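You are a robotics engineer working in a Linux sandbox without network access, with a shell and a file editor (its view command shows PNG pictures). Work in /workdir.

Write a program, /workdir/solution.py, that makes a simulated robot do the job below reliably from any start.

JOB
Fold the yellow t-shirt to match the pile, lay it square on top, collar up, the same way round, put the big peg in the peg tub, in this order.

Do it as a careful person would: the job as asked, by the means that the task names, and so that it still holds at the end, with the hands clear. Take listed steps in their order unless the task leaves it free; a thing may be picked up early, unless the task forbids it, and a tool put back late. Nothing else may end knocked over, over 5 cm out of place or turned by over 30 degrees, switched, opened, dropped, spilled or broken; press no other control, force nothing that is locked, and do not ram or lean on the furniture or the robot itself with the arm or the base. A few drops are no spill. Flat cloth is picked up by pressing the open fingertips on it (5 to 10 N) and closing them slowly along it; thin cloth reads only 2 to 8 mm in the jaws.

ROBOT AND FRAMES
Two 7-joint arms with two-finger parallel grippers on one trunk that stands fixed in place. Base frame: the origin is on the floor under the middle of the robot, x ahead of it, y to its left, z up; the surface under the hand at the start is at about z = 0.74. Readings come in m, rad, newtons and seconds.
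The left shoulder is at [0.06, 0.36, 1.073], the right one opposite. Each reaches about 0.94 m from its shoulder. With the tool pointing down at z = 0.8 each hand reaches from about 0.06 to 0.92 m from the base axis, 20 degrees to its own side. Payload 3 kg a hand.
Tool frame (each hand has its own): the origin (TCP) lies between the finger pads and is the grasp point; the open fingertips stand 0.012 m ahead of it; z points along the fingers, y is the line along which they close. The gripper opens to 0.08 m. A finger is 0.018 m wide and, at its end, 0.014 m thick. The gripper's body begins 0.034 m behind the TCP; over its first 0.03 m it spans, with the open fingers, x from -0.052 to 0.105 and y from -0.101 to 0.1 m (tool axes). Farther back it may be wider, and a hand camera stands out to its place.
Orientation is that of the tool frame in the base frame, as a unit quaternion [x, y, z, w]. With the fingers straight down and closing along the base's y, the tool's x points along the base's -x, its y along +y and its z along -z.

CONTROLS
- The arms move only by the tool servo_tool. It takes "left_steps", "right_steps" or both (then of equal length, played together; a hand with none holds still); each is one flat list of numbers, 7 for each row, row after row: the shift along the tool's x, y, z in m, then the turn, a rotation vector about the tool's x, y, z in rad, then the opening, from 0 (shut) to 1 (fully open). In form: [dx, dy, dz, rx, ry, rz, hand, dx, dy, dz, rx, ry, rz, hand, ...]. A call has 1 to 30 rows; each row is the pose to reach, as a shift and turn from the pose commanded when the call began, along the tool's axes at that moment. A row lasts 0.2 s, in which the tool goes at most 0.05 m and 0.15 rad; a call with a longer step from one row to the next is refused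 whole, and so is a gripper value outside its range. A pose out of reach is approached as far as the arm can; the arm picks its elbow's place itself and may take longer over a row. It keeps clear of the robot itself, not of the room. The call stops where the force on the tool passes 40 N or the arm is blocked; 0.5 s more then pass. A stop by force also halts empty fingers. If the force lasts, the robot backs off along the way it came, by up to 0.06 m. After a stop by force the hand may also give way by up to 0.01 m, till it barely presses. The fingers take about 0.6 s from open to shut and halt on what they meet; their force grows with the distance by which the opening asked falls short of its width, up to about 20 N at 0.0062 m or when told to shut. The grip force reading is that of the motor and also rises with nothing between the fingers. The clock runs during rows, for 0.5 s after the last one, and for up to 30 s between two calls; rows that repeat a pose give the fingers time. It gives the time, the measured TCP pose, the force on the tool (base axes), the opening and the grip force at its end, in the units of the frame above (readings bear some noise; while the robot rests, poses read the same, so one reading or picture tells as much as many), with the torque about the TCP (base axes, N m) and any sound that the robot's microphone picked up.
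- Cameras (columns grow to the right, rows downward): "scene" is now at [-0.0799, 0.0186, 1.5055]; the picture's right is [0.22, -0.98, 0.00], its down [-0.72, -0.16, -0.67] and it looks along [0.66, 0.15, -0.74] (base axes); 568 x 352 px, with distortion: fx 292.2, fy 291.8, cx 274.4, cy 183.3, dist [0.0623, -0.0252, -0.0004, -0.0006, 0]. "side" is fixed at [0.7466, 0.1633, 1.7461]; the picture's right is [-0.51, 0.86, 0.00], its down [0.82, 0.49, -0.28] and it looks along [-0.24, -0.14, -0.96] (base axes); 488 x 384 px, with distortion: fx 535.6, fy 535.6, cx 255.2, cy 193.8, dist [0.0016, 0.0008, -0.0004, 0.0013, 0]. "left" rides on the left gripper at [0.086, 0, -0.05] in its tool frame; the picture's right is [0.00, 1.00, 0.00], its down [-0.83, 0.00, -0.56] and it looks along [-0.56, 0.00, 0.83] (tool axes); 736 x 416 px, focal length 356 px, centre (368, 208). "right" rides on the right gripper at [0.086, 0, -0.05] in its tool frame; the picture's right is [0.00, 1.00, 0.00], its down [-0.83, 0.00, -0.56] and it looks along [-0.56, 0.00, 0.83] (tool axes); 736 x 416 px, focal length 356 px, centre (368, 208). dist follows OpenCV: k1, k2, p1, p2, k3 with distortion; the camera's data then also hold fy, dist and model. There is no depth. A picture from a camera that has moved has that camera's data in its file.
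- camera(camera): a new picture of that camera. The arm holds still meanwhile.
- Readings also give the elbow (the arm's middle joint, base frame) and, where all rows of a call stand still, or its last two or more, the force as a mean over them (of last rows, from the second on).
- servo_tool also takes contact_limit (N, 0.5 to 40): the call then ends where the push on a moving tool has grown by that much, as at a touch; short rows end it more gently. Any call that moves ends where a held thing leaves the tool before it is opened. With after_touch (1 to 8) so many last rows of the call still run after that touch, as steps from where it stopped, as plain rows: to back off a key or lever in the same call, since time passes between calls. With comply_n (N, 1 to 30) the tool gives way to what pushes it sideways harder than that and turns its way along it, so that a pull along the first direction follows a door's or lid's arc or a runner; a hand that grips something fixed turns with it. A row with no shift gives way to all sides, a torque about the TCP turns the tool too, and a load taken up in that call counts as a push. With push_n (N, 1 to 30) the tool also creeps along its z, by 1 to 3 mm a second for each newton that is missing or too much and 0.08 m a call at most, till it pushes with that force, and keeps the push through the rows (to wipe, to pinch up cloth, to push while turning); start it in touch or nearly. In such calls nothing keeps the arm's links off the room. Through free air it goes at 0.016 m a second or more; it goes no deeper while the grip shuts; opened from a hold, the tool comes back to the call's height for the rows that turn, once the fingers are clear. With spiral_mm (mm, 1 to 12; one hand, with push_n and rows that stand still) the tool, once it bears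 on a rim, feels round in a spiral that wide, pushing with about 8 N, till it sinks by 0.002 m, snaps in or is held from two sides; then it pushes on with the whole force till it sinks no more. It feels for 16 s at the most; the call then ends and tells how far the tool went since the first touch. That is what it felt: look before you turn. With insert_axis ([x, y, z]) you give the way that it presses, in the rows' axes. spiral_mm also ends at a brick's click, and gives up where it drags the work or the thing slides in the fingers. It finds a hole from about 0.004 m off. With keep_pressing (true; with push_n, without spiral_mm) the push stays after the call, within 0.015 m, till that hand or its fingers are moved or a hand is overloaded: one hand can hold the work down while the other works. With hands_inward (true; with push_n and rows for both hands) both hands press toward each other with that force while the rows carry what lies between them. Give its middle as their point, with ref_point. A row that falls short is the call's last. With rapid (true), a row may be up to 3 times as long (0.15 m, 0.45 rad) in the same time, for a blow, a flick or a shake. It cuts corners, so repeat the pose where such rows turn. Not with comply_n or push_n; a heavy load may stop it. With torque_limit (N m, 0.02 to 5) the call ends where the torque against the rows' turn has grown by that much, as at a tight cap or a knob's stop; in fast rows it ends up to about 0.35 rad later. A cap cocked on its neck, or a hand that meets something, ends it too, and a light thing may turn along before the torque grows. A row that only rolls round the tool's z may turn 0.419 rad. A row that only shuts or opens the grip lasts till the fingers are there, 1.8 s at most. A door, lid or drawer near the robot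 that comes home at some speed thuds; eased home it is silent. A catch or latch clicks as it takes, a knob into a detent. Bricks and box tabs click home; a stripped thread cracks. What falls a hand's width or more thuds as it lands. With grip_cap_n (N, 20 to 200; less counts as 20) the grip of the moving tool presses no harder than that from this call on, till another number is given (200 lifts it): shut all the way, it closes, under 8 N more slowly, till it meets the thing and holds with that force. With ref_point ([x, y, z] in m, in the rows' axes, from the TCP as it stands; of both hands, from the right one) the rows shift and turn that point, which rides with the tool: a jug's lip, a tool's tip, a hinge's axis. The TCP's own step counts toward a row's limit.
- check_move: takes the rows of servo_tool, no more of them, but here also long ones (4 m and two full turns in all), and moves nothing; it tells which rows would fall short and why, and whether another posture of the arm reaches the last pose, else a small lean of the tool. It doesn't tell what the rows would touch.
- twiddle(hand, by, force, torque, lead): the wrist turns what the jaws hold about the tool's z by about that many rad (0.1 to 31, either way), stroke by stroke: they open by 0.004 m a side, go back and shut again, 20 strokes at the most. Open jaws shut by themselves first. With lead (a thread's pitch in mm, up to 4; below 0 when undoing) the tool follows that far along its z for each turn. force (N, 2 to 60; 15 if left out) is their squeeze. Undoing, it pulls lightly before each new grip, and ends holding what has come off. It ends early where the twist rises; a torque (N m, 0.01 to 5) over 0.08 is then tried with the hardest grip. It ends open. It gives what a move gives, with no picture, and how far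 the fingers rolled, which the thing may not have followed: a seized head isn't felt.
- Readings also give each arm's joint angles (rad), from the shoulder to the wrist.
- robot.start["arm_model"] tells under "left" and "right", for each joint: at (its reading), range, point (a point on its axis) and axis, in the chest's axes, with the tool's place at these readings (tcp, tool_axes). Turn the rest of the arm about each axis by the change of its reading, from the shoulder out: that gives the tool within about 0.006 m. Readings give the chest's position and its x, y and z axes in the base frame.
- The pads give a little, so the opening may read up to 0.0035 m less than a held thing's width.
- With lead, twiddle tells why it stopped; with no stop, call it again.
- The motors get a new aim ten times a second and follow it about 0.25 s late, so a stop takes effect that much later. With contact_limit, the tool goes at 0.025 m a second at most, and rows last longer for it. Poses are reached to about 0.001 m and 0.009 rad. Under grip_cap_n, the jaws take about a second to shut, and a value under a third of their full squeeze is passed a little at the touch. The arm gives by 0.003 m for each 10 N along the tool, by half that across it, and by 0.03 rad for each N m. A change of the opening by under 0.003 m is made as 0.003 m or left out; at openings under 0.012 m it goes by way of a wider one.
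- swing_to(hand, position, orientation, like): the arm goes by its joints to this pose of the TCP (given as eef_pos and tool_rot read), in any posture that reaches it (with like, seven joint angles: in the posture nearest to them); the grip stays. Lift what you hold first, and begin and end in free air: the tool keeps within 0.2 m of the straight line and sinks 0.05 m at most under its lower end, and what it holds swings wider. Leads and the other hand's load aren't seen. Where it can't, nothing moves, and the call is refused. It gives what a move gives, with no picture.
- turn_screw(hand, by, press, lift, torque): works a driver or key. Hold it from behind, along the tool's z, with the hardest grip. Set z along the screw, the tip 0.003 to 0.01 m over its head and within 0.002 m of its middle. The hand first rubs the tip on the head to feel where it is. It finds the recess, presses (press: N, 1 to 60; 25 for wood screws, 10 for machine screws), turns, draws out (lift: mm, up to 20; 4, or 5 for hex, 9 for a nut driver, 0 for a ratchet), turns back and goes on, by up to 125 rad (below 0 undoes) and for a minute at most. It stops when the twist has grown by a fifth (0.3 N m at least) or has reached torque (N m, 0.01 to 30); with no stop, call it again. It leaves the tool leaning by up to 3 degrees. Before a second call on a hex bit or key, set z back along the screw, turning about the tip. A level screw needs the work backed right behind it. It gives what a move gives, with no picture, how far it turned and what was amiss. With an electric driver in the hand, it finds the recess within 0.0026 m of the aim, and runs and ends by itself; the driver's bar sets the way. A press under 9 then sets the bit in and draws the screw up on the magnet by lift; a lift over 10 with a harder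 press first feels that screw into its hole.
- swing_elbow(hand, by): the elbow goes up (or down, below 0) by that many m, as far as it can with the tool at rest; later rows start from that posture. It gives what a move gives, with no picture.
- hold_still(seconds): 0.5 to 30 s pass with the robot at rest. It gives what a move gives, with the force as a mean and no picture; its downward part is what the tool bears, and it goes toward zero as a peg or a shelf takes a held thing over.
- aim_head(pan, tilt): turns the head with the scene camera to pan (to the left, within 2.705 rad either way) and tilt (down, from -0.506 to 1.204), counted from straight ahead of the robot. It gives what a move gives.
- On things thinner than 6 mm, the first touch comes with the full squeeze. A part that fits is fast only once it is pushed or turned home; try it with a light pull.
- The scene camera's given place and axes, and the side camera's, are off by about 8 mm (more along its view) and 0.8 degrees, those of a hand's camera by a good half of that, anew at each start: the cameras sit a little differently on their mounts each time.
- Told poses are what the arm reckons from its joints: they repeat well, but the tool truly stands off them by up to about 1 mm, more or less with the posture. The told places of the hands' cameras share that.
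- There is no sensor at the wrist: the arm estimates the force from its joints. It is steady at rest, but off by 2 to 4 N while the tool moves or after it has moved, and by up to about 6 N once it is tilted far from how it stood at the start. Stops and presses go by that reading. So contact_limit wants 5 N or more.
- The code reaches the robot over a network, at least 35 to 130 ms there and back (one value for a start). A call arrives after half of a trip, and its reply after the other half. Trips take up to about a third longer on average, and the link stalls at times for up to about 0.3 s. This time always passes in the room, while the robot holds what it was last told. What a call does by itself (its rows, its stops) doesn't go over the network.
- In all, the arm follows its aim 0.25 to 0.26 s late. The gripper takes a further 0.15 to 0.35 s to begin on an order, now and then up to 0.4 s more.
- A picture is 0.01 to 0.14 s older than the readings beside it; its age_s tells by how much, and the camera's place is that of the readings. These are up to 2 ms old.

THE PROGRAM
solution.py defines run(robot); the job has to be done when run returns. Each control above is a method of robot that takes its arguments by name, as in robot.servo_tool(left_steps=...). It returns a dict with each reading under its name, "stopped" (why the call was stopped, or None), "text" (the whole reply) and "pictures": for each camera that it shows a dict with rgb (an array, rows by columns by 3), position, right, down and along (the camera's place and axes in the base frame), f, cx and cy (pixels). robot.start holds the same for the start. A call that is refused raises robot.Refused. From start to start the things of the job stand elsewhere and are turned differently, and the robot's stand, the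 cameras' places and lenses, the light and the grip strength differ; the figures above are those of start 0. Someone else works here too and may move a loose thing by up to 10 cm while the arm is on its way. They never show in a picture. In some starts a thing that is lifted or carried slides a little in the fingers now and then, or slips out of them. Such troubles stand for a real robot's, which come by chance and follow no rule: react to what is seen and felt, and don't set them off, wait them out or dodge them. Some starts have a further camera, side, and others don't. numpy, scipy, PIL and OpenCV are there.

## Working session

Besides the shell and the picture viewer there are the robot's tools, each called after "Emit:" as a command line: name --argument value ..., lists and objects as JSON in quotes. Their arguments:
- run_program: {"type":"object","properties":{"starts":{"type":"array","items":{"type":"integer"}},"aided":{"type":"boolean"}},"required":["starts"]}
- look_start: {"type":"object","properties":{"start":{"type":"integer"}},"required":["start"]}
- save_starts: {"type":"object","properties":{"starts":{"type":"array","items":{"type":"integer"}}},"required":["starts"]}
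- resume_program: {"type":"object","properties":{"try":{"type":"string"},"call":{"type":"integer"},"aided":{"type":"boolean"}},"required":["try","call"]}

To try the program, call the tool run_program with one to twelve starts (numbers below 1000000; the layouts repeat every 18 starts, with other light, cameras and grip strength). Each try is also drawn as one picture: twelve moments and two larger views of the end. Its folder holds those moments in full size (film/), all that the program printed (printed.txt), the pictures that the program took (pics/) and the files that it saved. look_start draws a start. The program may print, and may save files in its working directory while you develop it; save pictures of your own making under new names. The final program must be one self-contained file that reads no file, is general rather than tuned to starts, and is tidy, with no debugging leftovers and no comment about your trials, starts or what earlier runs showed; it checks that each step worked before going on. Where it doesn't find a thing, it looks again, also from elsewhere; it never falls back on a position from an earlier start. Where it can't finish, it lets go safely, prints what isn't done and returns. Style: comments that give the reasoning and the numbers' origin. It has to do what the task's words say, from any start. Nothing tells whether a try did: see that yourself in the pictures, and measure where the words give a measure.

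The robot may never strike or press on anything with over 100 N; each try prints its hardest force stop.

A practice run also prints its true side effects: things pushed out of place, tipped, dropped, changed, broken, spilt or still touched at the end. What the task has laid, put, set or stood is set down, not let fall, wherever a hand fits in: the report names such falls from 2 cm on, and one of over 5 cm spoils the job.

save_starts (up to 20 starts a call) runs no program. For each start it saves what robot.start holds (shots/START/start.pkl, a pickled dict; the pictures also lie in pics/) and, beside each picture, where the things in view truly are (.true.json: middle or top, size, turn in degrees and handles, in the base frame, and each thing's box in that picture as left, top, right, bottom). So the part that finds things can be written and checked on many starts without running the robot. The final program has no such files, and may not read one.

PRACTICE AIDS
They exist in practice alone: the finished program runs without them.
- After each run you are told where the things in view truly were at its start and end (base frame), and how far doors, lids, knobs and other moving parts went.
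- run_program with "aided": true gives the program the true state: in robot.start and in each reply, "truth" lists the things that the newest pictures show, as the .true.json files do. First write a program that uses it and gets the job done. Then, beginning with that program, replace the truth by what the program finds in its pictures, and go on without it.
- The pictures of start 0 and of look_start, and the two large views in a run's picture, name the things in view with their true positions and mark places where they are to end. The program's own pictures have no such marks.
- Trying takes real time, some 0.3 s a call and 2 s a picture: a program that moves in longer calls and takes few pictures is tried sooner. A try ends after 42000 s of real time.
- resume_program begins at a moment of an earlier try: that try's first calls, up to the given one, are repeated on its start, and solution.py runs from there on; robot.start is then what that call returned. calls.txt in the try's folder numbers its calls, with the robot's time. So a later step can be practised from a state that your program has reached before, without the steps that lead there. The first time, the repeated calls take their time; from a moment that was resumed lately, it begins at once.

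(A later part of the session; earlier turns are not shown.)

```bash
cd /workdir; sed -n 1,370p src/p3.py
```

```text
# ---------------------------------------------------------------- the job

LOOK_PITCH = 0.45       # leaning back by this, a hand's camera looks almost straight down
PEG_OPENING = 0.036     # 8 mm of play on either side of the peg
OUTWARD = {"left": -np.pi / 2, "right": np.pi / 2}      # cameras outside, so the hands can stand close


class Job:
    def __init__(self, robot):
        self.arms = Arms(robot)
        self.setbacks, self.trouble = 0, ""     # how many in a row, and the last one's reason
        self.pile = None
        self.start_over()

    def start_over(self):
        self.by_sleeves, self.hem_lays = False, 0   # how the shirt was last laid
        self.folding = None                         # once folding has begun: where it should lie
        self.doubled = self.on_top = False          # the last fold is made; it has been laid on the pile

    def persist(self, step, tries):
        """Repeats a step till it reports that it is done, letting go after each setback."""
        for _ in range(tries):
            try:
                if step():
                    self.setbacks = 0
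                    return True
                self.setbacks = 0
            except (Setback, ValueError, self.arms.robot.Refused) as why:   # ValueError: an outline is missing
                note("SETBACK", repr(why), "" if isinstance(why, Setback) else __import__("traceback").format_exc()[-400:]) #DEV
                self.setbacks, self.trouble = self.setbacks + 1, str(why)
                self.let_go()
        return False

    def elsewhere(self, size):
        """No shift at first, and after each setback one in a new direction, so that it is not repeated."""
        return size * heading(2.4 * self.setbacks) * (self.setbacks > 0)

    # ------------------------------------------------------------ looking

    def park(self, hand):
        """Out of the other hand's way and view."""
        place = np.array([0.42, SIDE[hand] * 0.45, 1.05])
        if np.linalg.norm(self.arms.pose(hand)[0] - place) > 0.02:
            self.arms.swing(hand, place, tool(0))

    def view(self, hand, position, yaw=0.0):
        """A picture from above, with the jaws wide open so that they hide little."""
        self.arms.swing(hand, position, tool(yaw, -LOOK_PITCH * heading(yaw)))
        if self.arms.opening[hand] < WIDE:
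            self.arms.work_jaws({hand: WIDE})
        return self.arms.picture(hand)

    def look(self, hand, xy, height=1.27):
        self.arms.rise(opening=WIDE)
        self.park(OTHER[hand])
        return self.view(hand, at(xy, height))

    def survey(self):
        """Three views by each hand give its camera's mount, the table's edges and the pile."""
        self.arms.rise()
        self.arms.mount, self.pile = {h: np.zeros(6) for h in HANDS}, None
        views, shift = {}, at(self.elsewhere(0.08), 0)
        for hand in HANDS:
            side = SIDE[hand]
            self.park(OTHER[hand])
            # Half a turn shows the camera's sideways errors, a shift its height and roll.
            taken = [self.view(hand, shift + (0.56, side * 0.25, 1.22), -side * np.pi),
                     self.view(hand, shift + (0.58, side * 0.15, 1.20)),
                     self.view(hand, shift + (0.50, side * 0.30, 1.27))]
            self.arms.mount[hand] = mount_error(taken)
            views[hand] = [remounted(camera, self.arms.mount[hand]) for camera in taken]
        self.find_table([camera for hand in HANDS for camera in views[hand]])
        self.pile_face = TABLE_Z + 0.04     # a first guess: two folded shirts
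        self.find_pile(views["right"][2])
        self.pile_face = self.height_of_top(views["right"][0], views["right"][2])
        self.pile_top = self.pile_face + 0.007      # the collar and the folds stand this much over the chest
        self.find_pile(views["right"][2])
        self.half = self.pile_width / 2 + 0.002     # where the sides are folded; the pile's rim is rounded
        return True

    def find_table(self, cameras):
        bare = np.any([is_table(as_map(camera, TABLE_Z)) for camera in cameras], axis=0)
        found = patches(morph(bare, cv2.MORPH_OPEN, 0.02), 0.3)
        if not found:
            raise Setback("the table is not in sight")
        # Medians over lines, because grey things beside the table may join its patch here and there.
        x, y = np.where(found[0], GRID[..., 0], np.nan), np.where(found[0], GRID[..., 1], np.nan)
        columns, rows = found[0].sum(0) > 150, found[0].sum(1) > 400
        self.near = np.percentile(np.nanmin(x[:, columns], 0), 70)
        self.far = np.median(np.nanmax(x[:, columns], 0))
        self.right_end, self.left_end = np.median(np.nanmin(y[rows], 1)), np.median(np.nanmax(y[rows], 1))
        note("table", self.near, self.far, self.right_end, self.left_end) #DEV

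    def over_table(self, margin):
        """The map's cells over the table, or within `margin` of it."""
        x, y = GRID[..., 0], GRID[..., 1]
        return ((x > self.near - margin) & (x < self.far + margin)
                & (y > self.right_end - margin) & (y < self.left_end + margin))

    def cloths(self, image):
        return patches(morph(is_yellow(image) & self.over_table(0.04), cv2.MORPH_OPEN, 0.004), 0.01)

    def find_pile(self, camera):
        """The pile is a yellow rectangle with a print: the truest one at first, later the one nearest its place."""
        image, found = as_map(camera, self.pile_face), []
        for cloth in self.cloths(image):
            frame, length, width = fit_box(cloth)
            fill, emblem = area(cloth) / (length * width), print_middle(image, cloth)
            off = np.linalg.norm(frame.origin - self.pile.origin) if self.pile else 0
            if fill > 0.85 and length < 0.3 and emblem is not None and off < 0.15:
                found.append((off - 0.1 * fill, frame, length, width, emblem, GRID[cloth][:, 1].max()))
        if not found:
            raise Setback("the pile is not in sight")
        _, self.pile, self.pile_length, self.pile_width, self.pile_print, self.pile_edge = min(found, key=lambda f: f[0])
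        note("pile", self.pile.origin, np.degrees(bearing(self.pile.along)), self.pile_length, self.pile_width, self.pile_face, "print", self.pile.local(self.pile_print)) #DEV

    def look_at_pile(self):
        return self.look("right", self.pile.origin + 0.04 * AHEAD + self.elsewhere(0.04), 1.2)

    def height_of_top(self, first, second):
        """The height at which two views of the pile's middle agree best."""
        u, v = self.pile.local(GRID)
        middle = GRID[(np.abs(u) < 0.08) & (np.abs(v) < 0.05)][None]

        def green(camera, z):
            pixel = to_pixel(camera, middle, z).astype(np.float32)
            return cv2.remap(camera["rgb"], pixel[..., 0], pixel[..., 1], cv2.INTER_LINEAR)[0, :, 1]

        return max(TABLE_Z + np.arange(0.01, 0.12, 0.001),
                   key=lambda z: np.corrcoef(green(first, z), green(second, z))[0, 1])

    def on_pile(self, xy, margin):
        u, v = self.pile.local(xy)
        return (np.abs(u) < self.pile_length / 2 + margin) & (np.abs(v) < self.pile_width / 2 + margin)

    def loose_cloth(self, image):
        """The largest cloth beside the pile, or None."""
        image[self.on_pile(GRID, 0.012)] = 1
        # What is left of the pile here, by perspective, is a sliver; the shirt covers 0.03 m2 or more.
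        return next((c for c in self.cloths(image) if area(morph(c, cv2.MORPH_OPEN, 0.025)) > 0.006), None)

    def see_shirt(self):
        """The map and the mask of the shirt, if the left hand finds it on its side of the table."""
        views = [((0.54, 0.22), 1.27, 0.005), ((0.60, 0.05), 1.27, 0.005), ((0.48, 0.42), 1.27, 0.005)]
        if self.doubled:    # from straight above, and for the height of a package's edges
            views.insert(0, ((0.63, self.folding.origin[1]), 1.15, 0.016))
        for xy, height, thickness in views:
            image = as_map(self.look("left", xy, height), TABLE_Z + thickness)
            cloth = self.loose_cloth(image)
            if cloth is not None and GRID[cloth][:, 1].mean() > -0.05:
                return image, cloth
        return None

    # ------------------------------------------------------------ handling cloth

    def approach(self, spots, opening, surface):
        """Brings the open hands low over their spots. A swing may graze the other arm, so it ends well apart."""
        arms = self.arms
        hover = {h: at(xy, surface + 0.14) for h, (xy, _, _) in spots.items()}
        ways = {h: [(at(xy, surface + 0.045), rotation, opening)] for h, (xy, rotation, _) in spots.items()}
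        if len(spots) == 2:
            left, right = spots["left"][0], spots["right"][0]
            if right[1] > max(0.15, left[1] - 0.08) and right[0] < left[0] - 0.15:
                # The right hand has to slip in under the left forearm, which stays high till then.
                hover = {"left": at(left, 0.95), "right": np.array([right[0], 0.0, 0.88])}
                ways["left"][:0] = [(None, None, opening), (None,)]
                ways["right"][:0] = [((right[0], 0.12, 0.80), None, opening), (at(right, 0.795),)]
            else:
                for hand in HANDS:
                    hover[hand][1] += SIDE[hand] * max(0.26 - np.linalg.norm(left - right), 0) / 2
        for hand, (_, rotation, _) in spots.items():
            arms.swing(hand, hover[hand], rotation)
        arms.move(ways, 0.025)

    def pinch(self, spots, opening, surface=TABLE_Z):
        """Takes the cloth at spots = {hand: (xy, rotation, the way further into the cloth)}."""
        arms = self.arms
        self.approach(spots, opening, surface)
        for deeper in (0, 0.005, 0.012):
            todo = {h: xy + deeper * inward for h, (xy, _, inward) in spots.items() if not arms.holds(h)}
            if deeper:
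                arms.work_jaws(dict.fromkeys(todo, opening + deeper))
                arms.move({h: [(at(arms.pose(h)[0], surface + 0.035),), (at(xy, surface + 0.035),)] for h, xy in todo.items()})
            # Down to 8 mm over the surface, feeling for anything thick; then 7 mm more, which
            # presses two layers with 5 N and four with 10 N.
            touched = arms.move({h: [(at(xy, surface + FINGERTIP + 0.008),)] for h, xy in todo.items()},
                                contact_limit=12)
            heights = {h: arms.pose(h)[0][2] - 0.004 if touched else surface + FINGERTIP + 0.001 for h in todo}
            arms.work_jaws(dict.fromkeys(todo, 0), heights=heights, grip_cap_n=20)
            # On a thick bunch the jaws may stall with a weak grip; a second bite firms it.
            weak = [h for h in todo if arms.holds(h) and arms.now[h + "_gripper_force"] < 12]
            if weak:
                arms.work_jaws(dict.fromkeys(weak, 0.013), count=2)
                arms.work_jaws(dict.fromkeys(weak, 0))
            # A poor bite shows on lifting by 1 cm, which leaves the cloth where it is.
            arms.move({h: [(at(arms.pose(h)[0], heights[h] + 0.012),)] * 2 for h in todo})
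            if all(arms.holds(h) for h in spots):
                return
        raise Setback("the fingers did not catch the cloth")

    def release(self, hands, onward=np.zeros(2)):
        """Opens a little and leaves slantwise, which tips the pinched edge over that way."""
        arms = self.arms
        arms.work_jaws(dict.fromkeys(hands, 0.024), count=3)
        arms.move({h: [(arms.pose(h)[0] + at(0.008 * k * onward, 0.02 * k * k),) for k in (0.5, 1, 1.5)]
                   for h in hands})

    def side_by_side(self, stations, spacing, yaw=0.0):
        """Ways for both hands, `spacing` apart across yaw, through stations (xy, z) of their middle."""
        ways = {}
        for hand in HANDS:
            outward = SIDE[hand] * across(heading(yaw))
            ways[hand] = []
            for xy, z in stations:
                place, lean = at(xy + spacing / 2 * outward, z), np.zeros(2)
                if spacing < 0.2:
                    # The wrists lean apart; not the right one on the table, as its camera may be over the pile.
                    # In the air they also stay 0.42 m ahead, so that the left arm clears the trunk.
                    apart = 0.2 if hand == "left" else np.interp(z, (0.772, 0.805), (0, 0.2))
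                    lean = -apart * outward - np.interp(z, (0.82, 0.94), (0, 1)) * max(0.42 - xy[0], 0) / 0.21 * AHEAD
                ways[hand].append((place, tool_at(hand, place, yaw + OUTWARD[hand], lean=lean)))
        return ways

    def pinch_side_by_side(self, frame, u, v, spacing, opening, inward, surface=TABLE_Z):
        """Both hands pinch level with each other, closing along the frame. Gives their u after it."""
        ways = self.side_by_side([(frame.place(u, v), surface + FINGERTIP)], spacing, bearing(frame.along))
        self.pinch({h: (way[0][0][:2], way[0][1], inward * frame.along) for h, way in ways.items()}, opening, surface)
        return frame.local(np.mean([self.arms.pose(h)[0][:2] for h in HANDS], axis=0))[0]

    def put_down(self, hands):
        """Takes what hangs from these hands to the free part of the table and lowers it till they are down."""
        arms = self.arms
        starts = {h: arms.pose(h)[0] for h in hands}
        middle = np.mean(list(starts.values()), axis=0)
        shift = np.array([max(self.near + 0.2, 0.5), self.lane()[1] - 0.05]) - middle[:2]
        high = 1.3 if middle[1] < self.pile_edge + 0.12 else max(middle[2], 0.9)    # the shirt hangs 0.5 m at most
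        for hand in set(HANDS) - set(hands):
            arms.move({hand: [(at(arms.pose(hand)[0], max(arms.pose(hand)[0][2], 0.92)), None, WIDE)]})
            self.park(hand)
        arms.move({h: [(at(p, high),), (at(p[:2] + shift, high),), (at(p[:2] + shift, 0.86),)] for h, p in starts.items()})
        arms.move({h: [(at(arms.pose(h)[0], TABLE_Z + 0.04),)] for h in hands}, contact_limit=8)

    def let_go(self):
        """After a setback: what is still in hand is lowered onto the table, not dropped."""
        arms = self.arms
        held = [h for h in HANDS if arms.holds(h)]
        with suppress(Setback):
            if held and max(arms.pose(h)[0][2] for h in held) > TABLE_Z + 0.05:
                self.put_down(held)
        with suppress(Setback):
            arms.work_jaws({h: max(arms.opening[h], 0.035) for h in HANDS})
            arms.rise()

    # ------------------------------------------------------------ spreading the shirt

    def lane(self):
        """Where the flat shirt is to lie: the x of its collar's tips and the y of its middle.

        The left hand needs 0.32 m from its shoulder, and the right sleeve reaches 0.25 m toward the pile.
        """
        return max(self.near + 0.012, 0.34), max(self.pile_edge + 0.27, 0.19)

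    def draw_out(self, cloth, corner, inward):
        """The left hand lifts the shirt by a corner and lays it in a line; the right takes the far end.

        Gives the span at which to hold it, or None if it had to be put down again.
        """
        arms, middle = self.arms, GRID[cloth].mean(0)
        spot = corner + 0.006 * inward      # a small bite: a deeper one catches the layers above as well
        self.pinch({"left": (spot, tool_at("left", spot, easy_yaw("left", spot, bearing(inward)), True), inward)}, 0.024)
        x = np.clip(middle[0], self.near + 0.22, max(0.54, self.near + 0.22))
        y = max(self.pile_edge + 0.07, -0.04)
        # The shirt hangs 0.5 m at most. Sinking at 45 degrees lays it down without piling it up.
        arms.carry({"left": [(at(spot, 0.95),), ((x, y, 1.31), tool(OUTWARD["left"])), ((x, y + 0.08, 1.23),),
                             ((x, y + 0.30, 1.03),), ((x, y + 0.46, 0.86),)]})
        arms.swing("right", (x, y - 0.04, 1.02), tool(OUTWARD["right"], -0.15 * LEFT))
        image = as_map(arms.picture("right"), TABLE_Z + 0.008)
        image[self.on_pile(GRID, 0.012)] = 1
        lines = [c for c in self.cloths(image) if GRID[c][:, 1].max() > y + 0.2]
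        if not lines:
            raise Setback("the end of the shirt is not in sight")
        line, edge = lines[0], outline(lines[0])
        if edge[:, 1].min() > y + 0.14:
            # It has not fallen open. With this corner laid out clear of the rest, the next bite is a clean one.
            arms.carry({"left": [((x, y + 0.55, 0.765),)]})
            self.release(["left"])
            return None
        end = line & (GRID[..., 1] < edge[:, 1].min() + 0.1)
        # The other sleeve is a tab too narrow for a 0.13 m disc. It lies on the collar's
        # side of the line, which is the far one unless the near one has the clearly larger tab.
        tabs, beyond = end & ~morph(line, cv2.MORPH_OPEN, 0.065), GRID[..., 0] > GRID[end][:, 0].mean()
        side = -1 if area(tabs & ~beyond) > 1.7 * area(tabs & beyond) else 1
        tip = edge[np.argmax(edge @ [0.5 * side, -1])]
        spot = spot_within(line, tip, 0.015)
        note("tab", side, area(tabs & ~beyond), area(tabs & beyond), tip, spot) #DEV
        self.pinch({"right": (spot, tool_at("right", spot, OUTWARD["right"]), LEFT)}, 0.04)
        return min(SLEEVE_SPAN, np.linalg.norm(arms.pose("left")[0] - arms.pose("right")[0]) + 0.03)

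    def lay_by_sleeves(self, span):
        """Hung from both sleeves the body falls flat; laid toward the robot it leaves the hem in the open."""
        x, y = max(self.near + 0.05, 0.39), self.lane()[1]
        self.arms.carry(self.side_by_side([((x + 0.24, y), 1.0), ((x + 0.34, y), 1.13), ((x + 0.28, y), 1.07),
                                           ((x + 0.08, y), 0.83), ((x, y), 0.765)], span))
        self.release(HANDS)

    def lay_by_hem(self, cloth, hem, width):
        """Hung from the hem the shoulders fall open too; laid away from the robot it is flat."""
        corners = [spot_within(cloth, hem.place(-0.014, s * (width / 2 - 0.016)), 0.01) for s in (1, -1)]
        corners.sort(key=lambda xy: -xy[1])
        inward = unit(corners[1] - corners[0])
        self.pinch({hand: (xy, tool_at(hand, xy, bearing(SIDE[hand] * inward)), -hem.along)
                    for hand, xy in zip(HANDS, corners)}, 0.034)
        x, y = self.lane()
        # The collar lands 0.04 m early, with the hands going forward, so that its tips are dragged out flat.
        self.arms.carry(self.side_by_side([((x + 0.24, y), 0.97), ((x, y), 1.21), ((x - 0.08, y), 1.21),
                                           ((x - 0.03, y), 1.17), ((x + 0.10, y), 1.06), ((x + 0.34, y), 0.83),
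                                           ((x + 0.42, y), 0.768)], np.linalg.norm(corners[0] - corners[1])))
        self.release(HANDS, AHEAD)

    def lies_flat(self, cloth, hem, width):
        if hem.along[0] < 0.95 or width < 0.95 * BODY_WIDTH:
            return False
        tips, middle, misfit = find_collar(cloth, hem)
        note("flat?", hem.origin, np.degrees(bearing(hem.along)), width, "collar", tips, middle, misfit) #DEV
        return -tips > SHIRT_LENGTH - 0.015 and abs(middle) < 0.02 and misfit < 0.0055

    def lay_by_apex(self, cloth):
        """If one hand had a corner of the hem, the free sleeve is now the apex of a triangle, on that
        hand's side. That hand takes the apex, the other its sleeve again."""
        corners = {h: farthest_corner(cloth, SIDE[h] * LEFT - 0.5 * AHEAD, 0) for h in HANDS}
        apex = farthest_corner(cloth, AHEAD, 0.5)
        corners[min(HANDS, key=lambda h: abs(corners[h][0][1] - apex[0][1]))] = apex
        spots = {h: spot_within(cloth, xy, 0.012) for h, (xy, _) in corners.items()}
        self.pinch({h: (xy, tool_at(h, xy, easy_yaw(h, xy, bearing(corners[h][1])), True), corners[h][1])
                    for h, xy in spots.items()}, 0.034)
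        self.lay_by_sleeves(min(SLEEVE_SPAN, np.linalg.norm(spots["left"] - spots["right"]) + 0.06))

    def spread_further(self, image, cloth):
        """One step toward a flat shirt, or the first fold if it is flat."""
        hem, width = find_hem(cloth) or (None, 0)
        face_up = hem is not None and area(find_print(image, cloth) & (hem.local(GRID)[0] > -0.28)) > 0.0002
        by_sleeves, self.by_sleeves = self.by_sleeves, False
        back_up = hem is not None and not face_up and self.setbacks < 3
        if back_up and self.lies_flat(cloth, hem, width):
            self.fold_right(cloth, hem)
        elif back_up and hem.along[0] > 0.6 and self.hem_lays < 3:
            self.hem_lays += 1
            self.lay_by_hem(cloth, hem, width)
        elif by_sleeves and not hem:
            self.lay_by_apex(cloth)
        else:
            # What sticks out farthest is a sleeve or a corner of the hem. Face up, the
            # hands have to change sleeves.
            toward = (-hem.left - 0.3 * hem.along if face_up else 0.15 * LEFT) + self.elsewhere(0.6)
            radius = np.linalg.norm(GRID - SHOULDER["left"], axis=-1)
            in_reach = cloth & self.over_table(-0.005) & (radius > 0.27) & (radius < 0.83)
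            self.hem_lays = 0
            span = self.draw_out(cloth, *farthest_corner(in_reach, toward))
            if span:
                self.lay_by_sleeves(span)
                self.by_sleeves = True

    # ------------------------------------------------------------ folding

    def fold_side(self, cloth, frame, side, line, slide=0.0):
        """Turns one side over along v = line, the left hand at the hem and the right at the sleeve.

        With `slide` the hands first draw the whole shirt that far outward.
```

```bash
cd /workdir; sed -n 371,725p src/p3.py
```

```text
        """
        arms, out, yaw = self.arms, side * frame.left, bearing(frame.along)
        # On the left side the right wrist has to pass under the left forearm, which is higher nearer the robot.
        leans = {"left": np.zeros(2), "right": 0.22 * frame.along * (side > 0)}
        spots = {}
        for hand, u in (("left", -0.022), ("right", -0.335)):
            # Closing across the edge takes a narrow ridge and leaves no lump.
            xy = frame.place(u, side_edge(cloth, frame, u, side) - side * 0.012)
            spots[hand] = (xy, tool_at(hand, xy, yaw, True, leans[hand]), -out)
        self.pinch(spots, 0.028)

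        def arc(hand, height, duck):
            start = arms.pose(hand)[0][:2]
            # The inner finger has drawn the shirt 0.012 m outward, and the fold forms halfway along the travel.
            radius = side * (frame.local(start)[1] - line) - 0.012
            if slide:       # drawn along, the shirt lags at the hem and runs ahead at the lifted sleeve
                radius += 0.008 if hand == "left" else -0.004
            hinge, stations, first = start + (slide - radius) * out, [], 0.35
            if slide and self.on_pile(start + slide * out, 0.03):
                high = self.pile_top + FINGERTIP + 0.011        # the fingers pass over the pile
                stations = [(start + 0.01 * out, high - 0.01, 0), (start + (slide - 0.012) * out, high, 0)]
                first = 1.3
            elif slide:     # the gripper's body just clears the pile and the tub
                stations, first = [(start + 0.01 * out, 0.768, 0), (start + (slide - 0.003) * out, 0.768, 0)], 0.6
            for t in np.linspace(first, np.pi, 8):
                slack = 1 - 0.1 * abs(np.sin(2 * t))
                stations.append((hinge + slack * radius * np.cos(t) * out,
                                 TABLE_Z + 0.014 + slack * min(radius, height) * np.sin(t) + 0.008 * t / np.pi,
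                                 duck * np.sin(t) if hand == "right" else 0))
            return [(at(xy, z), Rotation.from_rotvec([roll, 0, 0]) * tool_at(hand, xy, yaw, True, leans[hand]))
                    for xy, z, roll in stations]

        choices = [{h: arc(h, *shape) for h in HANDS} for shape in ((0.08, 0), (0.07, 0.3), (0.05, 0.4))]
        arms.carry(next((ways for ways in choices if arms.can_move(ways)), choices[-1]), 0.03)
        self.release(HANDS, -out)

    def fold_right(self, cloth, hem):
        tips, collar, _ = find_collar(cloth, hem)
        frame = Frame(hem.origin, hem.origin - hem.place(tips, collar))
        # The right hand reaches the left sleeve only with the shirt's middle at y = 0.12 or less, and less farther ahead.
        goal = min(np.clip(self.pile_edge + 0.17, 0.09, 0.12), 0.51 - frame.origin[0] / 2)
        slide = max(frame.place(-0.3, 0)[1] - goal, 0.03)
        self.folding = Frame(frame.place(0, -slide), frame.along)
        self.fold_side(cloth, frame, -1, -self.half, slide)

    def fold_further(self, cloth):
        """The next fold. False if the last one has not come out as it should."""
        right, left = (folded_edge(cloth, self.folding, side) for side in (-1, 1))
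        if right is None:
            return False
        frame = Frame(right.place(0, self.half), right.along)
        widths = np.array([side_edge(cloth, frame, u, 1) + self.half for u in (-0.03, -0.2, -0.38)])
        tips, collar, misfit = find_collar(cloth, frame)
        note("widths", widths, "collar", tips, collar, misfit, "yaw", np.degrees(bearing(frame.along))) #DEV
        if -tips < SHIRT_LENGTH - 0.02:
            return False
        if np.all(np.abs(widths[:2] - self.half - BODY_WIDTH / 2) < 0.025):
            # An error of the first fold is shared between the width and the collar's place.
            self.fold_side(cloth, frame, 1, self.half + np.clip(collar, -0.005, 0.005))
            return True
        if left is None or np.abs(widths - self.pile_width).max() > 0.024:
            return False
        self.fold_across(cloth, Frame((left.origin + right.origin) / 2, left.along + right.along))
        return True

    def see_hem_below(self, frame, width):
        """While the shoulders are in the air: the middle of the hem, expected at the frame's origin."""
        yellow = np.any([is_yellow(as_map(self.arms.picture(h), TABLE_Z + 0.008)) for h in HANDS], axis=0)
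        u, v = frame.local(GRID)
        # Further back, the cloth that hangs from the hands is in the way.
        for end in patches(yellow & (np.abs(u) < 0.06) & (np.abs(v) < 0.16), 0.003)[:1]:
            us, vs = frame.local(GRID[end])
            right, left = np.percentile(vs, [1, 99])
            note("N hem", left - right - width, (left + right) / 2, np.percentile(frame.local(outline(end))[0], 80)) #DEV
            if abs(left - right - width) < 0.025:
                return frame.place(np.percentile(frame.local(outline(end))[0], 80), (left + right) / 2)
        return frame.origin

    def fold_across(self, cloth, frame):
        """Carries the shoulders over onto the hem, which brings the chest to the top and the collar ahead."""
        arms, opening = self.arms, 0.032
        tips = find_collar(cloth, frame)[0]
        left, right = (side_edge(cloth, frame, tips + 0.045, side) for side in (1, -1))
        v, spacing = (left + right) / 2, max(left - right - 0.038, 0.125)
        u = np.mean([collar_edge(cloth, frame, v + s * spacing / 2) for s in (1, -1)]) + 0.019
        u = self.pinch_side_by_side(frame, u, v, spacing, opening, 1)
        # The collar's tips end ahead of the fingers by what these have gathered, less 0.012 m for its curl.
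        # With them 0.028 m beyond the hem, the package is as long as the pile and hides the hem.
        beyond = 0.028 - (u + opening / 2 - tips - 0.012)
        # The strip is first drawn back till its hem is in easy reach; lifting draws it 0.012 m more.
        drawn = min(0.73 - frame.origin[0], 0)
        start, hem = frame.place(u + drawn, v), frame.place(drawn - 0.012, 0)

        def arc(end, eighths):
            stations = []
            for t in np.array(eighths) * np.pi / 8:
                radius = (end - start) / 2 * (1 - 0.15 * abs(np.sin(2 * t)))
                stations.append(((start + end) / 2 - radius * np.cos(t),
                                 0.76 + 0.01 * t / np.pi + 0.9 * np.linalg.norm(radius) * np.sin(t)))
            return stations

        stations = [(frame.place(u - 0.01, v), 0.768), (start, 0.768)] + arc(hem + beyond * frame.along, range(1, 6))
        arms.carry(self.side_by_side(stations, spacing + 0.004, bearing(frame.along)), 0.03)
        # The lower half may have swung round meanwhile, so the landing is aimed at where it now lies.
        width = side_edge(cloth, frame, -0.03, 1) - side_edge(cloth, frame, -0.03, -1)
        hem = self.see_hem_below(Frame(hem, frame.along), width)
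        along = unit(hem - start + v * frame.left)
        arms.carry(self.side_by_side(arc(hem + beyond * along, range(6, 9)), spacing + 0.004, bearing(along)), 0.03)
        self.folding, self.doubled = Frame(hem, along), True
        self.release(HANDS, along)

    # ------------------------------------------------------------ onto the pile

    def neat_package(self, image, cloth):
        """Whether the folded shirt has the pile's size, is square, and shows its chest and collar."""
        frame, length, width = fit_square(cloth, self.folding.along)
        emblem, fill = print_middle(image, cloth), area(cloth) / (length * width)
        note("N pack", frame.origin, np.degrees(bearing(frame.along)), length, width, fill, "print", emblem is not None and frame.local(emblem), "collar", find_collar(cloth, Frame(frame.origin, -frame.along))) #DEV
        if emblem is None:
            return False
        # The emblem lies 0.13 m behind the collar's tips; a collar that is turned back makes that 0.11 m.
        u, v = frame.local(emblem)
        return (-0.008 < length - self.pile_length < 0.03 and -0.012 < width - self.pile_width < 0.028
                and fill > 0.88 and length / 2 - u > 0.118 and abs(v) < 0.022)

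    def neat_pile(self):
        """Whether nothing sticks out of the pile, and the emblem on top lies where the one below does."""
        image = as_map(self.look_at_pile(), self.pile_top + 0.01)
        for cloth in self.cloths(image):
            if (cloth & self.on_pile(GRID, 0)).any():
                u, v = self.pile.local(outline(cloth))
                out = max(np.abs(u).max() - self.pile_length / 2, np.abs(v).max() - self.pile_width / 2)
                emblem = print_middle(image, cloth)
                note("N pile", u.min() + self.pile_length / 2, u.max() - self.pile_length / 2, v.min() + self.pile_width / 2, v.max() - self.pile_width / 2, "print", emblem is not None and np.subtract(self.pile.local(emblem), self.pile.local(self.pile_print))) #DEV
                return out < 0.02 and emblem is not None and np.linalg.norm(emblem - self.pile_print) < 0.025
        return False

    def stack(self, cloth):
        """Pinches all layers at the package's open end and lays it on the pile."""
        frame, length, width = fit_square(cloth, self.folding.along)
        self.find_pile(self.look_at_pile())
        back, spacing = Frame(frame.origin, -frame.along), width - 0.04
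        # The hem ends about 0.02 m behind the shoulders; the far finger scoops it up from beyond its edge.
        u = -np.mean([collar_edge(cloth, back, s * spacing / 2) for s in (1, -1)]) - 0.029
        u = self.pinch_side_by_side(frame, u, 0, spacing, 0.046, -1)
        self.carry_to_pile(frame, u, u + length / 2, spacing)
        self.on_top = True
        self.release(HANDS, self.pile.along)

    def carry_to_pile(self, frame, u, hang, spacing):
        arms, pile, top = self.arms, self.pile, self.pile_top
        high = top + hang + 0.05
        arms.carry(self.side_by_side([(frame.place(u - 0.02, 0), 0.84), (frame.place(u - 0.07, 0), 0.75 + hang),
                                      (frame.place(u - 0.07, 0), high)], spacing, bearing(frame.along)), 0.03)
        peek(self) #DEV
        land, yaw = u - hang, bearing(pile.along)
        arms.carry(self.side_by_side([(pile.place(land + 0.12, 0), high)] + [(pile.place(land, 0), high)] * 5,
                                     spacing, yaw), 0.03)
        stations = []
        for t in np.linspace(0, np.pi / 2, 7):
            slack = 1 - 0.1 * np.sin(2 * t)
            stations.append((pile.place(land + hang * np.sin(t) * slack, 0), top + 0.025 + (hang - 0.025) * np.cos(t) * slack))
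        arms.carry(self.side_by_side(stations, spacing, yaw), 0.025)

    def fetch(self):
        """Brings a shirt that lies on the pile, or beside it out of the left hand's reach, back to the free table."""
        loose = self.loose_cloth(as_map(self.look_at_pile(), TABLE_Z + 0.01))
        xy, surface = self.pile.place(self.pile_length / 2 - 0.03, 0), self.pile_face
        if loose is not None and (not self.on_top or self.setbacks % 2):
            xy, surface = spot_within(loose, GRID[loose].mean(0), 0.015), TABLE_Z
        self.pinch({"right": (xy, tool_at("right", xy, OUTWARD["right"]), -self.pile.along)}, 0.03, surface)
        self.start_over()
        self.put_down(["right"])
        self.release(["right"])
        self.find_pile(self.look_at_pile())

    def shirt_step(self):
        """Looks at the shirt and takes it one step further. True once it lies neatly on the pile."""
        if self.on_top and self.neat_pile():
            return True
        seen = None if self.on_top else self.see_shirt()
        checkpoint(self, "step") #DEV
        if seen is None:
            self.trouble = "the shirt did not come to lie neatly"
            self.fetch()
        elif self.doubled and self.neat_package(*seen):
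            self.stack(seen[1])
        elif self.doubled or not (self.folding and self.fold_further(seen[1])):
            self.folding, self.doubled, self.trouble = None, False, "the shirt did not come to lie flat"
            self.spread_further(*seen)
        return False

    # ------------------------------------------------------------ the peg

    def see_peg_and_tub(self):
        """Looks from above, and from further places till both are found."""
        self.peg = self.tub = None
        for hand, xy in (("right", (0.62, -0.24)), ("right", (0.58, -0.42)), ("right", (0.62, -0.05)),
                         ("left", (0.60, 0.20))):
            camera = self.look(hand, xy, 1.22)
            self.peg = self.peg or find_peg(camera, self.over_table(0))
            self.tub = find_tub(camera, self.over_table(0.02)) if self.tub is None else self.tub
            if self.peg and self.tub is not None:
                note("peg", self.peg.origin, np.degrees(bearing(self.peg.along)), "tub", self.tub) #DEV
                return
        raise Setback("the peg is not in sight" if self.peg is None else "the tub is not in sight")

    def peg_in_tub(self):
        return np.linalg.norm(self.peg.origin - self.tub) < TUB_RADIUS - 0.015

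    def clear_pose(self, hand, xy, yaws, stack_top, floor=TABLE_Z):
        """The most upright pose with the fingers round a peg at xy and the hand clear of pile and tub, or None."""
        body, fingers = hand_hull(PEG_OPENING)
        out, options = xy - SHOULDER[hand], []
        for yaw in yaws:
            awkward = abs(easy_yaw(hand, xy, yaw) - yaw + 1) % (2 * np.pi) > 2
            for lean in [np.zeros(2)] + [size * heading(yaw + k * np.pi / 8)
                                         for size in (0.1, 0.2, 0.3, 0.45, 0.6) for k in range(16)]:
                rotation = tool(yaw, lean)
                roll = abs(rotation.as_matrix()[2, 1])      # both fingers have to get down beside the peg
                if roll > 0.22 or np.linalg.norm(out) > 0.795 + 0.17 * lean @ unit(out):
                    continue
                # The fingertips stay 5 mm over the floor, their lowest corner 1 mm.
                position = at(xy, floor + max(FINGERTIP + 0.005, 0.001 - rotation.apply(fingers)[:, 2].min()))
                points = position + rotation.apply(body if floor > TABLE_Z else np.vstack([body, fingers]))
                by_tub = np.linalg.norm(points[:, :2] - self.tub, axis=1) < TUB_RADIUS + 0.012
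                under = np.where(self.on_pile(points[:, :2], 0.025), stack_top, np.where(by_tub, TUB_RIM, 0))
                room = min((points[:, 2] - under).min(), points[:len(body), 2].min() - TABLE_Z - 0.01)
                if room > 0:
                    cost = np.linalg.norm(lean) + 2 * roll + 0.3 * awkward - 40 * min(room, 0.006)
                    options.append((cost, position, rotation))
        for _, position, rotation in sorted(options, key=lambda option: option[0])[:8]:
            if self.arms.posture(hand, position, rotation)[1] < 0.002:
                return position, rotation
        return None

    def grip_pose(self, hand, stack_top):
        yaw = bearing(self.peg.along)
        return self.clear_pose(hand, self.peg.origin, (yaw, yaw + np.pi), stack_top)

    def take_peg(self, hand, stack_top):
        """Grips the peg. It is looked at again from close by, as it may have been moved meanwhile."""
        arms = self.arms
        for attempt in range(4):
            pose = self.grip_pose(hand, stack_top)
            if pose is None:
                raise Setback("there is no room for the hand at the peg")
            position, rotation = pose
            if attempt == 0:
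                arms.rise()
                self.park(OTHER[hand])
            if attempt == 0 or (arms.pose(hand)[1].inv() * rotation).magnitude() > 1:
                arms.rise()
                arms.swing(hand, at(position, 0.90), rotation)
            arms.move({hand: [(at(position, 0.85), rotation, 0.05)]})
            aimed, self.peg = self.peg, find_peg(arms.picture(hand), self.over_table(0))
            if self.peg is None:
                raise Setback("the peg is no longer where it was")
            note("peg close", self.peg.origin, np.degrees(bearing(self.peg.along))) #DEV
            if np.linalg.norm(self.peg.origin - aimed.origin) < 0.008 and abs(self.peg.along @ aimed.along) > 0.99:
                break
        else:
            raise Setback("the peg does not lie still")
        position = at(self.peg.origin, position[2])
        arms.move({hand: [(at(position, max(position[2] + 0.045, stack_top - 0.02)), None, PEG_OPENING)]}, 0.025)
        arms.move({hand: [(position,)]}, contact_limit=6)
        if arms.pose(hand)[0][2] > position[2] + 0.006:
            raise Setback("the hand met something on its way to the peg")
        arms.work_jaws({hand: 0}, count=7, grip_cap_n=20)
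        if not 0.008 < arms.gap(hand) < 0.028:
            raise Setback("the fingers missed the peg")

    def set_down(self, hand, position):
        """Lowers the held peg till it stands, and leaves straight up with the jaws just open enough."""
        arms = self.arms
        arms.move({hand: [(position - [0, 0, 0.002],)]}, contact_limit=6)
        if arms.pose(hand)[0][2] > position[2] + 0.015:
            raise Setback("the peg met something on its way down")
        arms.work_jaws({hand: arms.gap(hand) + 0.014})
        arms.rise()

    def peg_aside(self, hand, stack_top):
        """Moves the peg to the nearest place out of the shirt's way where the hand will get at it later."""
        places = GRID[::10, ::10][self.over_table(-0.07)[::10, ::10]]
        places = places[(places[:, 1] < -0.1) & ~self.on_pile(places, 0.13)
                        & (np.linalg.norm(places - self.tub, axis=1) > TUB_RADIUS + 0.1)
                        & (np.linalg.norm(places - SHOULDER["right"], axis=1) < 0.74)]
        places = sorted(places, key=lambda xy: np.linalg.norm(xy - self.peg.origin))
        self.take_peg(hand, stack_top)
        arms = self.arms
        position, rotation = arms.pose(hand)
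        yaw = bearing(-rotation.apply([1, 0, 0]))
        for xy in places[:40]:
            goal = self.clear_pose(hand, xy, yaw + np.array([0, 0.6, -0.6, 1.2, -1.2]), self.pile_top + SHIRT_THICKNESS)
            if goal:
                break
        else:
            goal = position, rotation
        note("aside to", goal[0]) #DEV
        high = max(stack_top, TUB_RIM) - 0.01
        arms.carry({hand: [(at(position, high),), (at(goal[0], high), goal[1])]}, 0.03)
        self.set_down(hand, goal[0])

    def clear_peg(self):
        """True if the peg will neither lie under the shirt nor be shut in by the finished pile; else moves it."""
        self.see_peg_and_tub()
        in_lane = self.peg.origin[1] + PEG_LENGTH / 2 * abs(self.peg.along[1]) > -0.03
        if self.peg_in_tub() or not in_lane and self.grip_pose("right", self.pile_top + SHIRT_THICKNESS):
            return True
        self.peg_aside("right" if self.grip_pose("right", self.pile_top) else "left", self.pile_top)
        return False

    def peg_to_tub(self):
        arms, stack_top = self.arms, self.pile_top + SHIRT_THICKNESS
        self.see_peg_and_tub()
        if self.peg_in_tub():
            return True
        if not self.grip_pose("right", stack_top):
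            self.peg_aside("left", stack_top)
            return False
        self.take_peg("right", stack_top)
        arms.carry({"right": [(at(arms.pose("right")[0], 0.83),)]}, 0.025)
        for _ in range(3):
            yaw = bearing(-arms.pose("right")[1].apply([1, 0, 0]))
            yaws = sorted(np.arange(-1.2, 3.2, 0.2) + bearing(self.tub - SHOULDER["right"]), key=lambda a: abs(a - yaw))
            goal = self.clear_pose("right", self.tub, yaws, stack_top, TUB_FLOOR)
            if goal is None:
                raise Setback("there is no room for the hand at the tub")
            arms.carry({"right": self.turning_way(at(goal[0], 0.84), goal[1])}, 0.03)
            aimed, self.tub = self.tub, find_tub(arms.picture("right"), self.over_table(0.02))
            note("tub close", self.tub if self.tub is not None else None) #DEV
            if self.tub is None or np.linalg.norm(self.tub - aimed) < 0.01:
                break
        self.set_down("right", goal[0])
        return False

    def turning_way(self, position, rotation):
        """The right hand's way to a pose, turning through the middle of the wrist's range."""
        start, turned = self.arms.pose("right")
        middle = bearing(position[:2] - SHOULDER["right"]) + np.pi / 4
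        offs = [(bearing(-r.apply([1, 0, 0])) - middle + np.pi) % (2 * np.pi) - np.pi for r in (turned, rotation)]
        return [((start + position) / 2, tool_at("right", (start + position) / 2, middle + np.mean(offs))), (position, rotation)]


def run(robot):
    job = Job(robot)
    if not job.persist(job.survey, 4):
        print(f"Not done: the shirt is not folded and the peg is not in the tub, as {job.trouble}.")
        return
    job.persist(job.clear_peg, 4)       # a peg that is not found now may show once the shirt is moved
    # The shirt takes seven steps if all goes well; this leaves room to begin anew several times.
    if not job.persist(job.shirt_step, 45):
        print(f"Not done: the shirt is not folded on the pile and the peg is not in the tub, as {job.trouble}.")
    elif not job.persist(job.peg_to_tub, 8):
        print(f"Not done: the peg is not in the tub, as {job.trouble or 'it did not stay there'}.")
```

```bash
cd /workdir; cat dev/sum2.py; cat dev/lib2.py; cat dev/t2.py; cat dev/t3.py; cat dev/fin2.py; cat dev/steps.py; cat dev/lg.sh; cat src/x_first.py; cat src/x_reach3.py
```

```text
import re,glob,sys
for d in sorted(glob.glob(f'/workdir/runs/{sys.argv[1]}_start*')):
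    st=d.split('start')[1]
    if len(sys.argv)>2 and st not in sys.argv[2:]: continue
    out=[]; t=0
    for l in open(d+'/log.txt'):
        l=l.strip().split('] ',1)[-1]; l=re.sub(r'(-?)0?\.(\d{3})\d',r'\1.\2',l.replace('-0.','-.').replace(' 0.',' .').replace('[0.','[.'))
        if 'CHECKPOINT' in l: t=int(float(l.split('t=')[1])); out.append('|')
        elif l.startswith('tab'): out.append('T')
        elif l.startswith('flat?'): out.append('F' if float(l.split('collar')[1].split()[0])<-.42 else 'h')
        elif l.startswith('widths'): w=re.findall(r'-?\d*\.\d+',l); out.append('w(%s %s %s c%s)'%(w[0],w[1],w[2],w[4]))
        elif l.startswith('N hem'): out.append('hem('+l[6:]+')')
        elif l.startswith('N pack'): out.append('\n    @%d PACK '%t+l.split('] ',1)[1]+'\n   ')
        elif l.startswith('N pile'): out.append('PILE '+l[7:]+'\n   ')
        elif l.startswith('SETBACK'): out.append('!!@%d '%t+l[8:].replace('Setback(','')[:75])
    s=' '.join(out); print(st,s[:1500])
import json,glob,os,sys,pickle,time
sys.path.insert(0,'/workdir/dev')
from mont import mont
def note(*a): print('   ',*a)
for _p in ('p1','p2','p3'):
    if os.path.exists(f'/workdir/src/{_p}.py'): exec(open(f'/workdir/src/{_p}.py').read())
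def load(f):
    c=json.load(open(f[:-4]+'.json')); c={k:(np.array(v) if isinstance(v,list) else v) for k,v in c.items()}
    c['rgb']=cv2.imread(f)[...,::-1].copy(); return c
def save(name,im): cv2.imwrite('/workdir/pics/'+name+'.jpg',np.clip(im,0,255).astype(np.uint8)[...,::-1],[1,90])
def pics(run,cam=''): return [f for f in sorted(glob.glob(f'/workdir/runs/{run}/pics/*{cam}.png')) if '/000_' not in f]
def px(xy): return tuple(((MAP_CORNER-np.asarray(xy)[:2])/CELL)[::-1].round().astype(int).tolist())
def crop(im,x0=0.18,x1=0.85,y0=-0.15,y1=0.75):
    (c0,r0),(c1,r1)=px([x1,y1]),px([x0,y0]); return np.clip(im[max(r0,0):r1,max(c0,0):c1],0,255).astype(np.uint8)
def hi(c,x0,x1,y0,y1,res=0.001,z=0.744):
    xs=np.arange(x1,x0,-res); ys=np.arange(y1,y0,-res); Y,X=np.meshgrid(ys,xs)
    uv=to_pixel(c,np.dstack([X,Y]),z).astype(np.float32)
    return cv2.remap(c['rgb'],uv[...,0],uv[...,1],cv2.INTER_CUBIC)
def things(st):
    T={}
    for f in glob.glob(f'/workdir/shots/{st%18}/pics/*.true.json'):
        j=json.load(open(f)); j=j['things'] if isinstance(j,dict) else j
        for t in j:
            c=t.get('centre') or t.get('top')
            if (t['name'] not in T or c[2]>T[t['name']]['c'][2]): T[t['name']]=dict(t,c=np.array(c))
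    return T
def timed_pics(run):
    ts=[float(l.split()[1]) for l in open(f'/workdir/runs/{run}/calls.txt') if l.split()[-1]=='camera']; P=pics(run)
    return list(zip(ts[-len(P):],P))
import re,glob,sys,numpy as np
nums=lambda s: np.array([float(x) for x in re.findall(r'-?\d*\.\d+|-?\d+',s)])
for d in sorted(sum([glob.glob(f'/workdir/runs/{b}_start*') for b in sys.argv[1:]],[])):
    L=open(d+'/log.txt').read().split('\n')
    for i in [k for k,l in enumerate(L) if 'N pack' in l]:
        t=nums([l for l in L[:i] if 'TRUTH' in l][-1].split('TRUTH')[1]); own=t[:12].reshape(4,3); C=t[17:29].reshape(4,3)
        e=next((k for k in range(i,len(L)) if 'CHECKP' in L[k]),len(L))
        j=next((k for k in range(i,e) if 'TRUTH' in L[k] and nums(L[k].split('TRUTH')[1])[16]>0.95),None)
        if j is None or not any('] pile' in l for l in L[i:j]): continue
        air=nums(L[j].split('TRUTH')[1])[:12].reshape(4,3)
        M=[l for l in L[i:j] if ' move t' in l]
        H=re.findall(r'[lr] \[([^\]]*)\] F\[([^\]]*)\] o([\d.]+)',M[-2]); P=re.findall(r'[lr] \[([^\]]*)\] F\[([^\]]*)\] o([\d.]+)',M[2])
        far=sorted([c for c in C if c[0]>0.64],key=lambda c:-c[1]); o=np.argsort(-own[:2,1])
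        s=''
        for k in (0,1):
            p=nums(H[k][0]); s+=' | hem%+.3f side%+.3f F%2d o%s>%s air %.2f'%(own[o[k],0]-p[0],abs(far[-k][1]-p[1]),nums(P[k][1])[2],P[k][2].rjust(4),H[k][2],air[o[k],2])+(' MISS' if air[o[k],2]<0.96 else '     ')
        print(d[-12:-9],d[-3:],len(M),s)
import re,glob,sys,numpy as np
nums=lambda s: np.array([float(x) for x in re.findall(r'-?\d*\.\d+|-?\d+',s)])
rows=[]
for b in sys.argv[1:]:
  for d in sorted(glob.glob(f'/workdir/runs/{b}_start*')):
    L=open(d+'/log.txt').read().split('\n')
    W=[k for k,l in enumerate(L) if '] widths' in l]
    if not W or not any('flat?' in l for l in L[:W[0]]): continue
    f=nums([l for l in L[:W[0]] if 'flat?' in l][-1].split('flat?')[1]); p=nums([l for l in L if '] pile' in l][0].split('pile')[1])
    w=nums(L[W[0]].split('widths')[1]); w2=nums(L[W[-1]].split('widths')[1])
    half=p[4]/2+.004; yaw=np.radians(p[2]); edge=p[1]+p[4]/2*np.cos(yaw)+p[3]/2*abs(np.sin(yaw))
    a=np.radians(f[2])-np.arctan2(f[5],-f[4]); goal=min(np.clip(edge+.17,.09,.12),.51-f[0]/2); y=f[1]-.3*np.sin(a); slide=max(y-goal,.03)
    hem=w[0]+(w[0]-w[1])*.18-half-f[3]/2
    rows.append((slide,d[-12:],'goal %.3f edge %.3f pilex %.2f'%(goal,edge,p[0]),'over' if goal-.207<edge+.03 else '    ','hem %+.3f collar %+.3f dyaw %+.1f'%(hem,w[4],w[6]-np.degrees(a)),'| left: %+.3f %+.3f %+.3f'%tuple(w2[:3]-2*half-np.clip(w[4],-.007,.007)),'collar %+.3f'%(w2[4]-(w2[2]/2-half))))
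for r in sorted(rows,key=lambda r:(r[3],r[1][:3],r[0])): print('%.3f'%r[0],*r[1:])
exec(open('/workdir/dev/lib2.py').read())
# every package on the table, and the pile after it (python3 fin2.py RUN [first] [starts])
ims=[]; first='first' in sys.argv; only=[a for a in sys.argv[2:] if a.isdigit()]
for d in sorted(glob.glob(f'/workdir/runs/{sys.argv[1]}_start*')):
    d=os.path.basename(d); st=d.split('start')[1]
    if only and st not in only: continue
    T=things(int(st))['folded yellow t-shirt']; p=T['c']; TP=timed_pics(d); packs=[]
    for l in open(f'/workdir/runs/{d}/log.txt'):
        if 'CHECKPOINT' in l: t=float(l.split('t=')[1])
        if ' t=' in l: now=float(l.split(' t=')[1].split()[0])
        if 'N pack' in l: packs.append([t,[float(x) for x in l.split('N pack [')[1].split(']')[0].split()],None])
        if 'N pile' in l and packs and packs[-1][2] is None: packs[-1][2]=now
    if 'last' in sys.argv: packs=packs[-1:]
    for tp,q,tl in packs[:1 if first else 9]:
        im=hi(load(min(TP,key=lambda f:abs(f[0]-tp))[1]),q[0]-.14,q[0]+.14,q[1]-.14,q[1]+.14,0.001,0.756).copy(); cv2.putText(im,st+' @%d'%tp,(3,16),0,0.55,(255,0,0),2); ims.append(im)
        if tl is None: ims.append(im*0); continue
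        im=hi(load(min(TP,key=lambda f:abs(f[0]-tl))[1]),p[0]-0.14,p[0]+0.14,p[1]-0.14,p[1]+0.14,0.001,0.792).copy()
        fr=Frame(p[:2],heading(np.radians(T['yaw']+90)))
        cv2.polylines(im,[np.array([((p[:2]+0.14-fr.place(a*.1145,b*.0945))/0.001)[::-1] for a,b in((1,1),(1,-1),(-1,-1),(-1,1))]).astype(int)],True,(255,255,255),1)
        ims.append(im)
save('a',mont(ims,6,240,240))
exec(open('/workdir/dev/lib2.py').read())
# the shirt at every checkpoint: steps.py RUN t0 t1 [RUN t0 t1 ...]
ims=[]; A=sys.argv[1:]
for d,t0,t1 in zip(A[::3],A[1::3],A[2::3]):
    TP=timed_pics(d)
    for l in open(f'/workdir/runs/{d}/log.txt'):
        if 'CHECKPOINT' in l:
            t=float(l.split('t=')[1]); f=min(TP,key=lambda f:abs(f[0]-t))[1]
            if not float(t0)<=t<=float(t1): continue
            im=hi(load(f),0.26,0.86,-0.14,0.66,0.004).copy(); cv2.putText(im,d[-3:]+' %.0f'%t,(3,14),0,0.45,(255,0,0),1); ims.append(im)
save('a',mont(ims,7,200,150))
#!/bin/bash
# lg.sh run from to : compact log
grep -v "   T \[\|TRUTH" /workdir/runs/$1/log.txt | sed -e 's/^\[ *[0-9]*\] *//' -e 's/  */ /g' -e 's/\[ /[/g' -e 's/ \]/]/g' | awk -v a=$2 -v b=$3 '{if (match($0,/t=[0-9.]+/)) t=substr($0,RSTART+2,RLENGTH-2)+0; if (t>=a && t<=b) print}' | cut -c1-${4:-260}

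def run(robot):
    job = Job(robot); arms=job.arms
    job.survey()
    image, cloth = job.see_shirt()
    tip, inward = farthest_corner(cloth, 0.15*LEFT)
    k=(START//18)%12
    d=[0.002,0.006,0.010][k%3]; mode=k//3
    l=0.008 if mode==1 else 0; op=[0.032,0.032,0.022,0.024][mode]
    if mode==3: d-=0.004
    spot=tip+d*inward+l*across(inward); yaw=bearing(inward)+(np.pi/2 if mode==3 else 0)
    note('VAR',mode,d,tip,inward)
    job.pinch({"left": (spot, tool_at("left", spot, easy_yaw("left", spot, yaw), True), inward)}, op)
    arms.carry({"left": [(at(spot, 0.95),), ((0.5, 0.1, 1.31), tool(OUTWARD["left"]))]})
    peek(job)

PILES=[(.41,-.269,-2),(.459,-.298,3),(.467,-.334,6),(.364,-.337,2),(.46,-.277,5),(.52,-.198,2),(.46,-.225,5),(.459,-.281,-4),(.424,-.367,0),(.402,-.166,-13),(.415,-.152,-1),(.403,-.406,2),(.37,-.244,3),(.399,-.242,2),(.367,-.24,7),(.369,-.32,2),(.352,-.332,2),(.52,-.155,2)]
import re
def verdict(arms,rows):
    t=arms.robot.check_move(**arms.encode(rows))['text']
    if 'short' not in t: return 'ok',t
    code=''
    for k,c in (('other arm','A'),("robot's body",'B'),('joint','J'),('itself','S')):
        if k in t: code+=c
    return code or '?',t

def peek(job,cam=0): pass
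def run(robot):
    job=Job(robot); arms=job.arms; job.pile_top=0.782
    arms.carry=arms.move
    frame=Frame((0.62,0.10),heading(-0.04))
    for i,(x,y,a) in enumerate(PILES):
        job.pile=Frame((x,y),heading(np.radians(a)))
        try:
            job.park('left'); job.park('right')
            ways=job.side_by_side([(frame.place(0.08,0),0.75)],0.15,-0.04)
            job.approach({h:(w[0][0][:2],w[0][1],0) for h,w in ways.items()},0.04,0.76)
            note('PILE',i,x,y)
            job.carry_to_pile(frame,0.08,0.19,0.15)
            arms.rise()
        except Setback as why: note('SETBACK',why); arms.rise()
```

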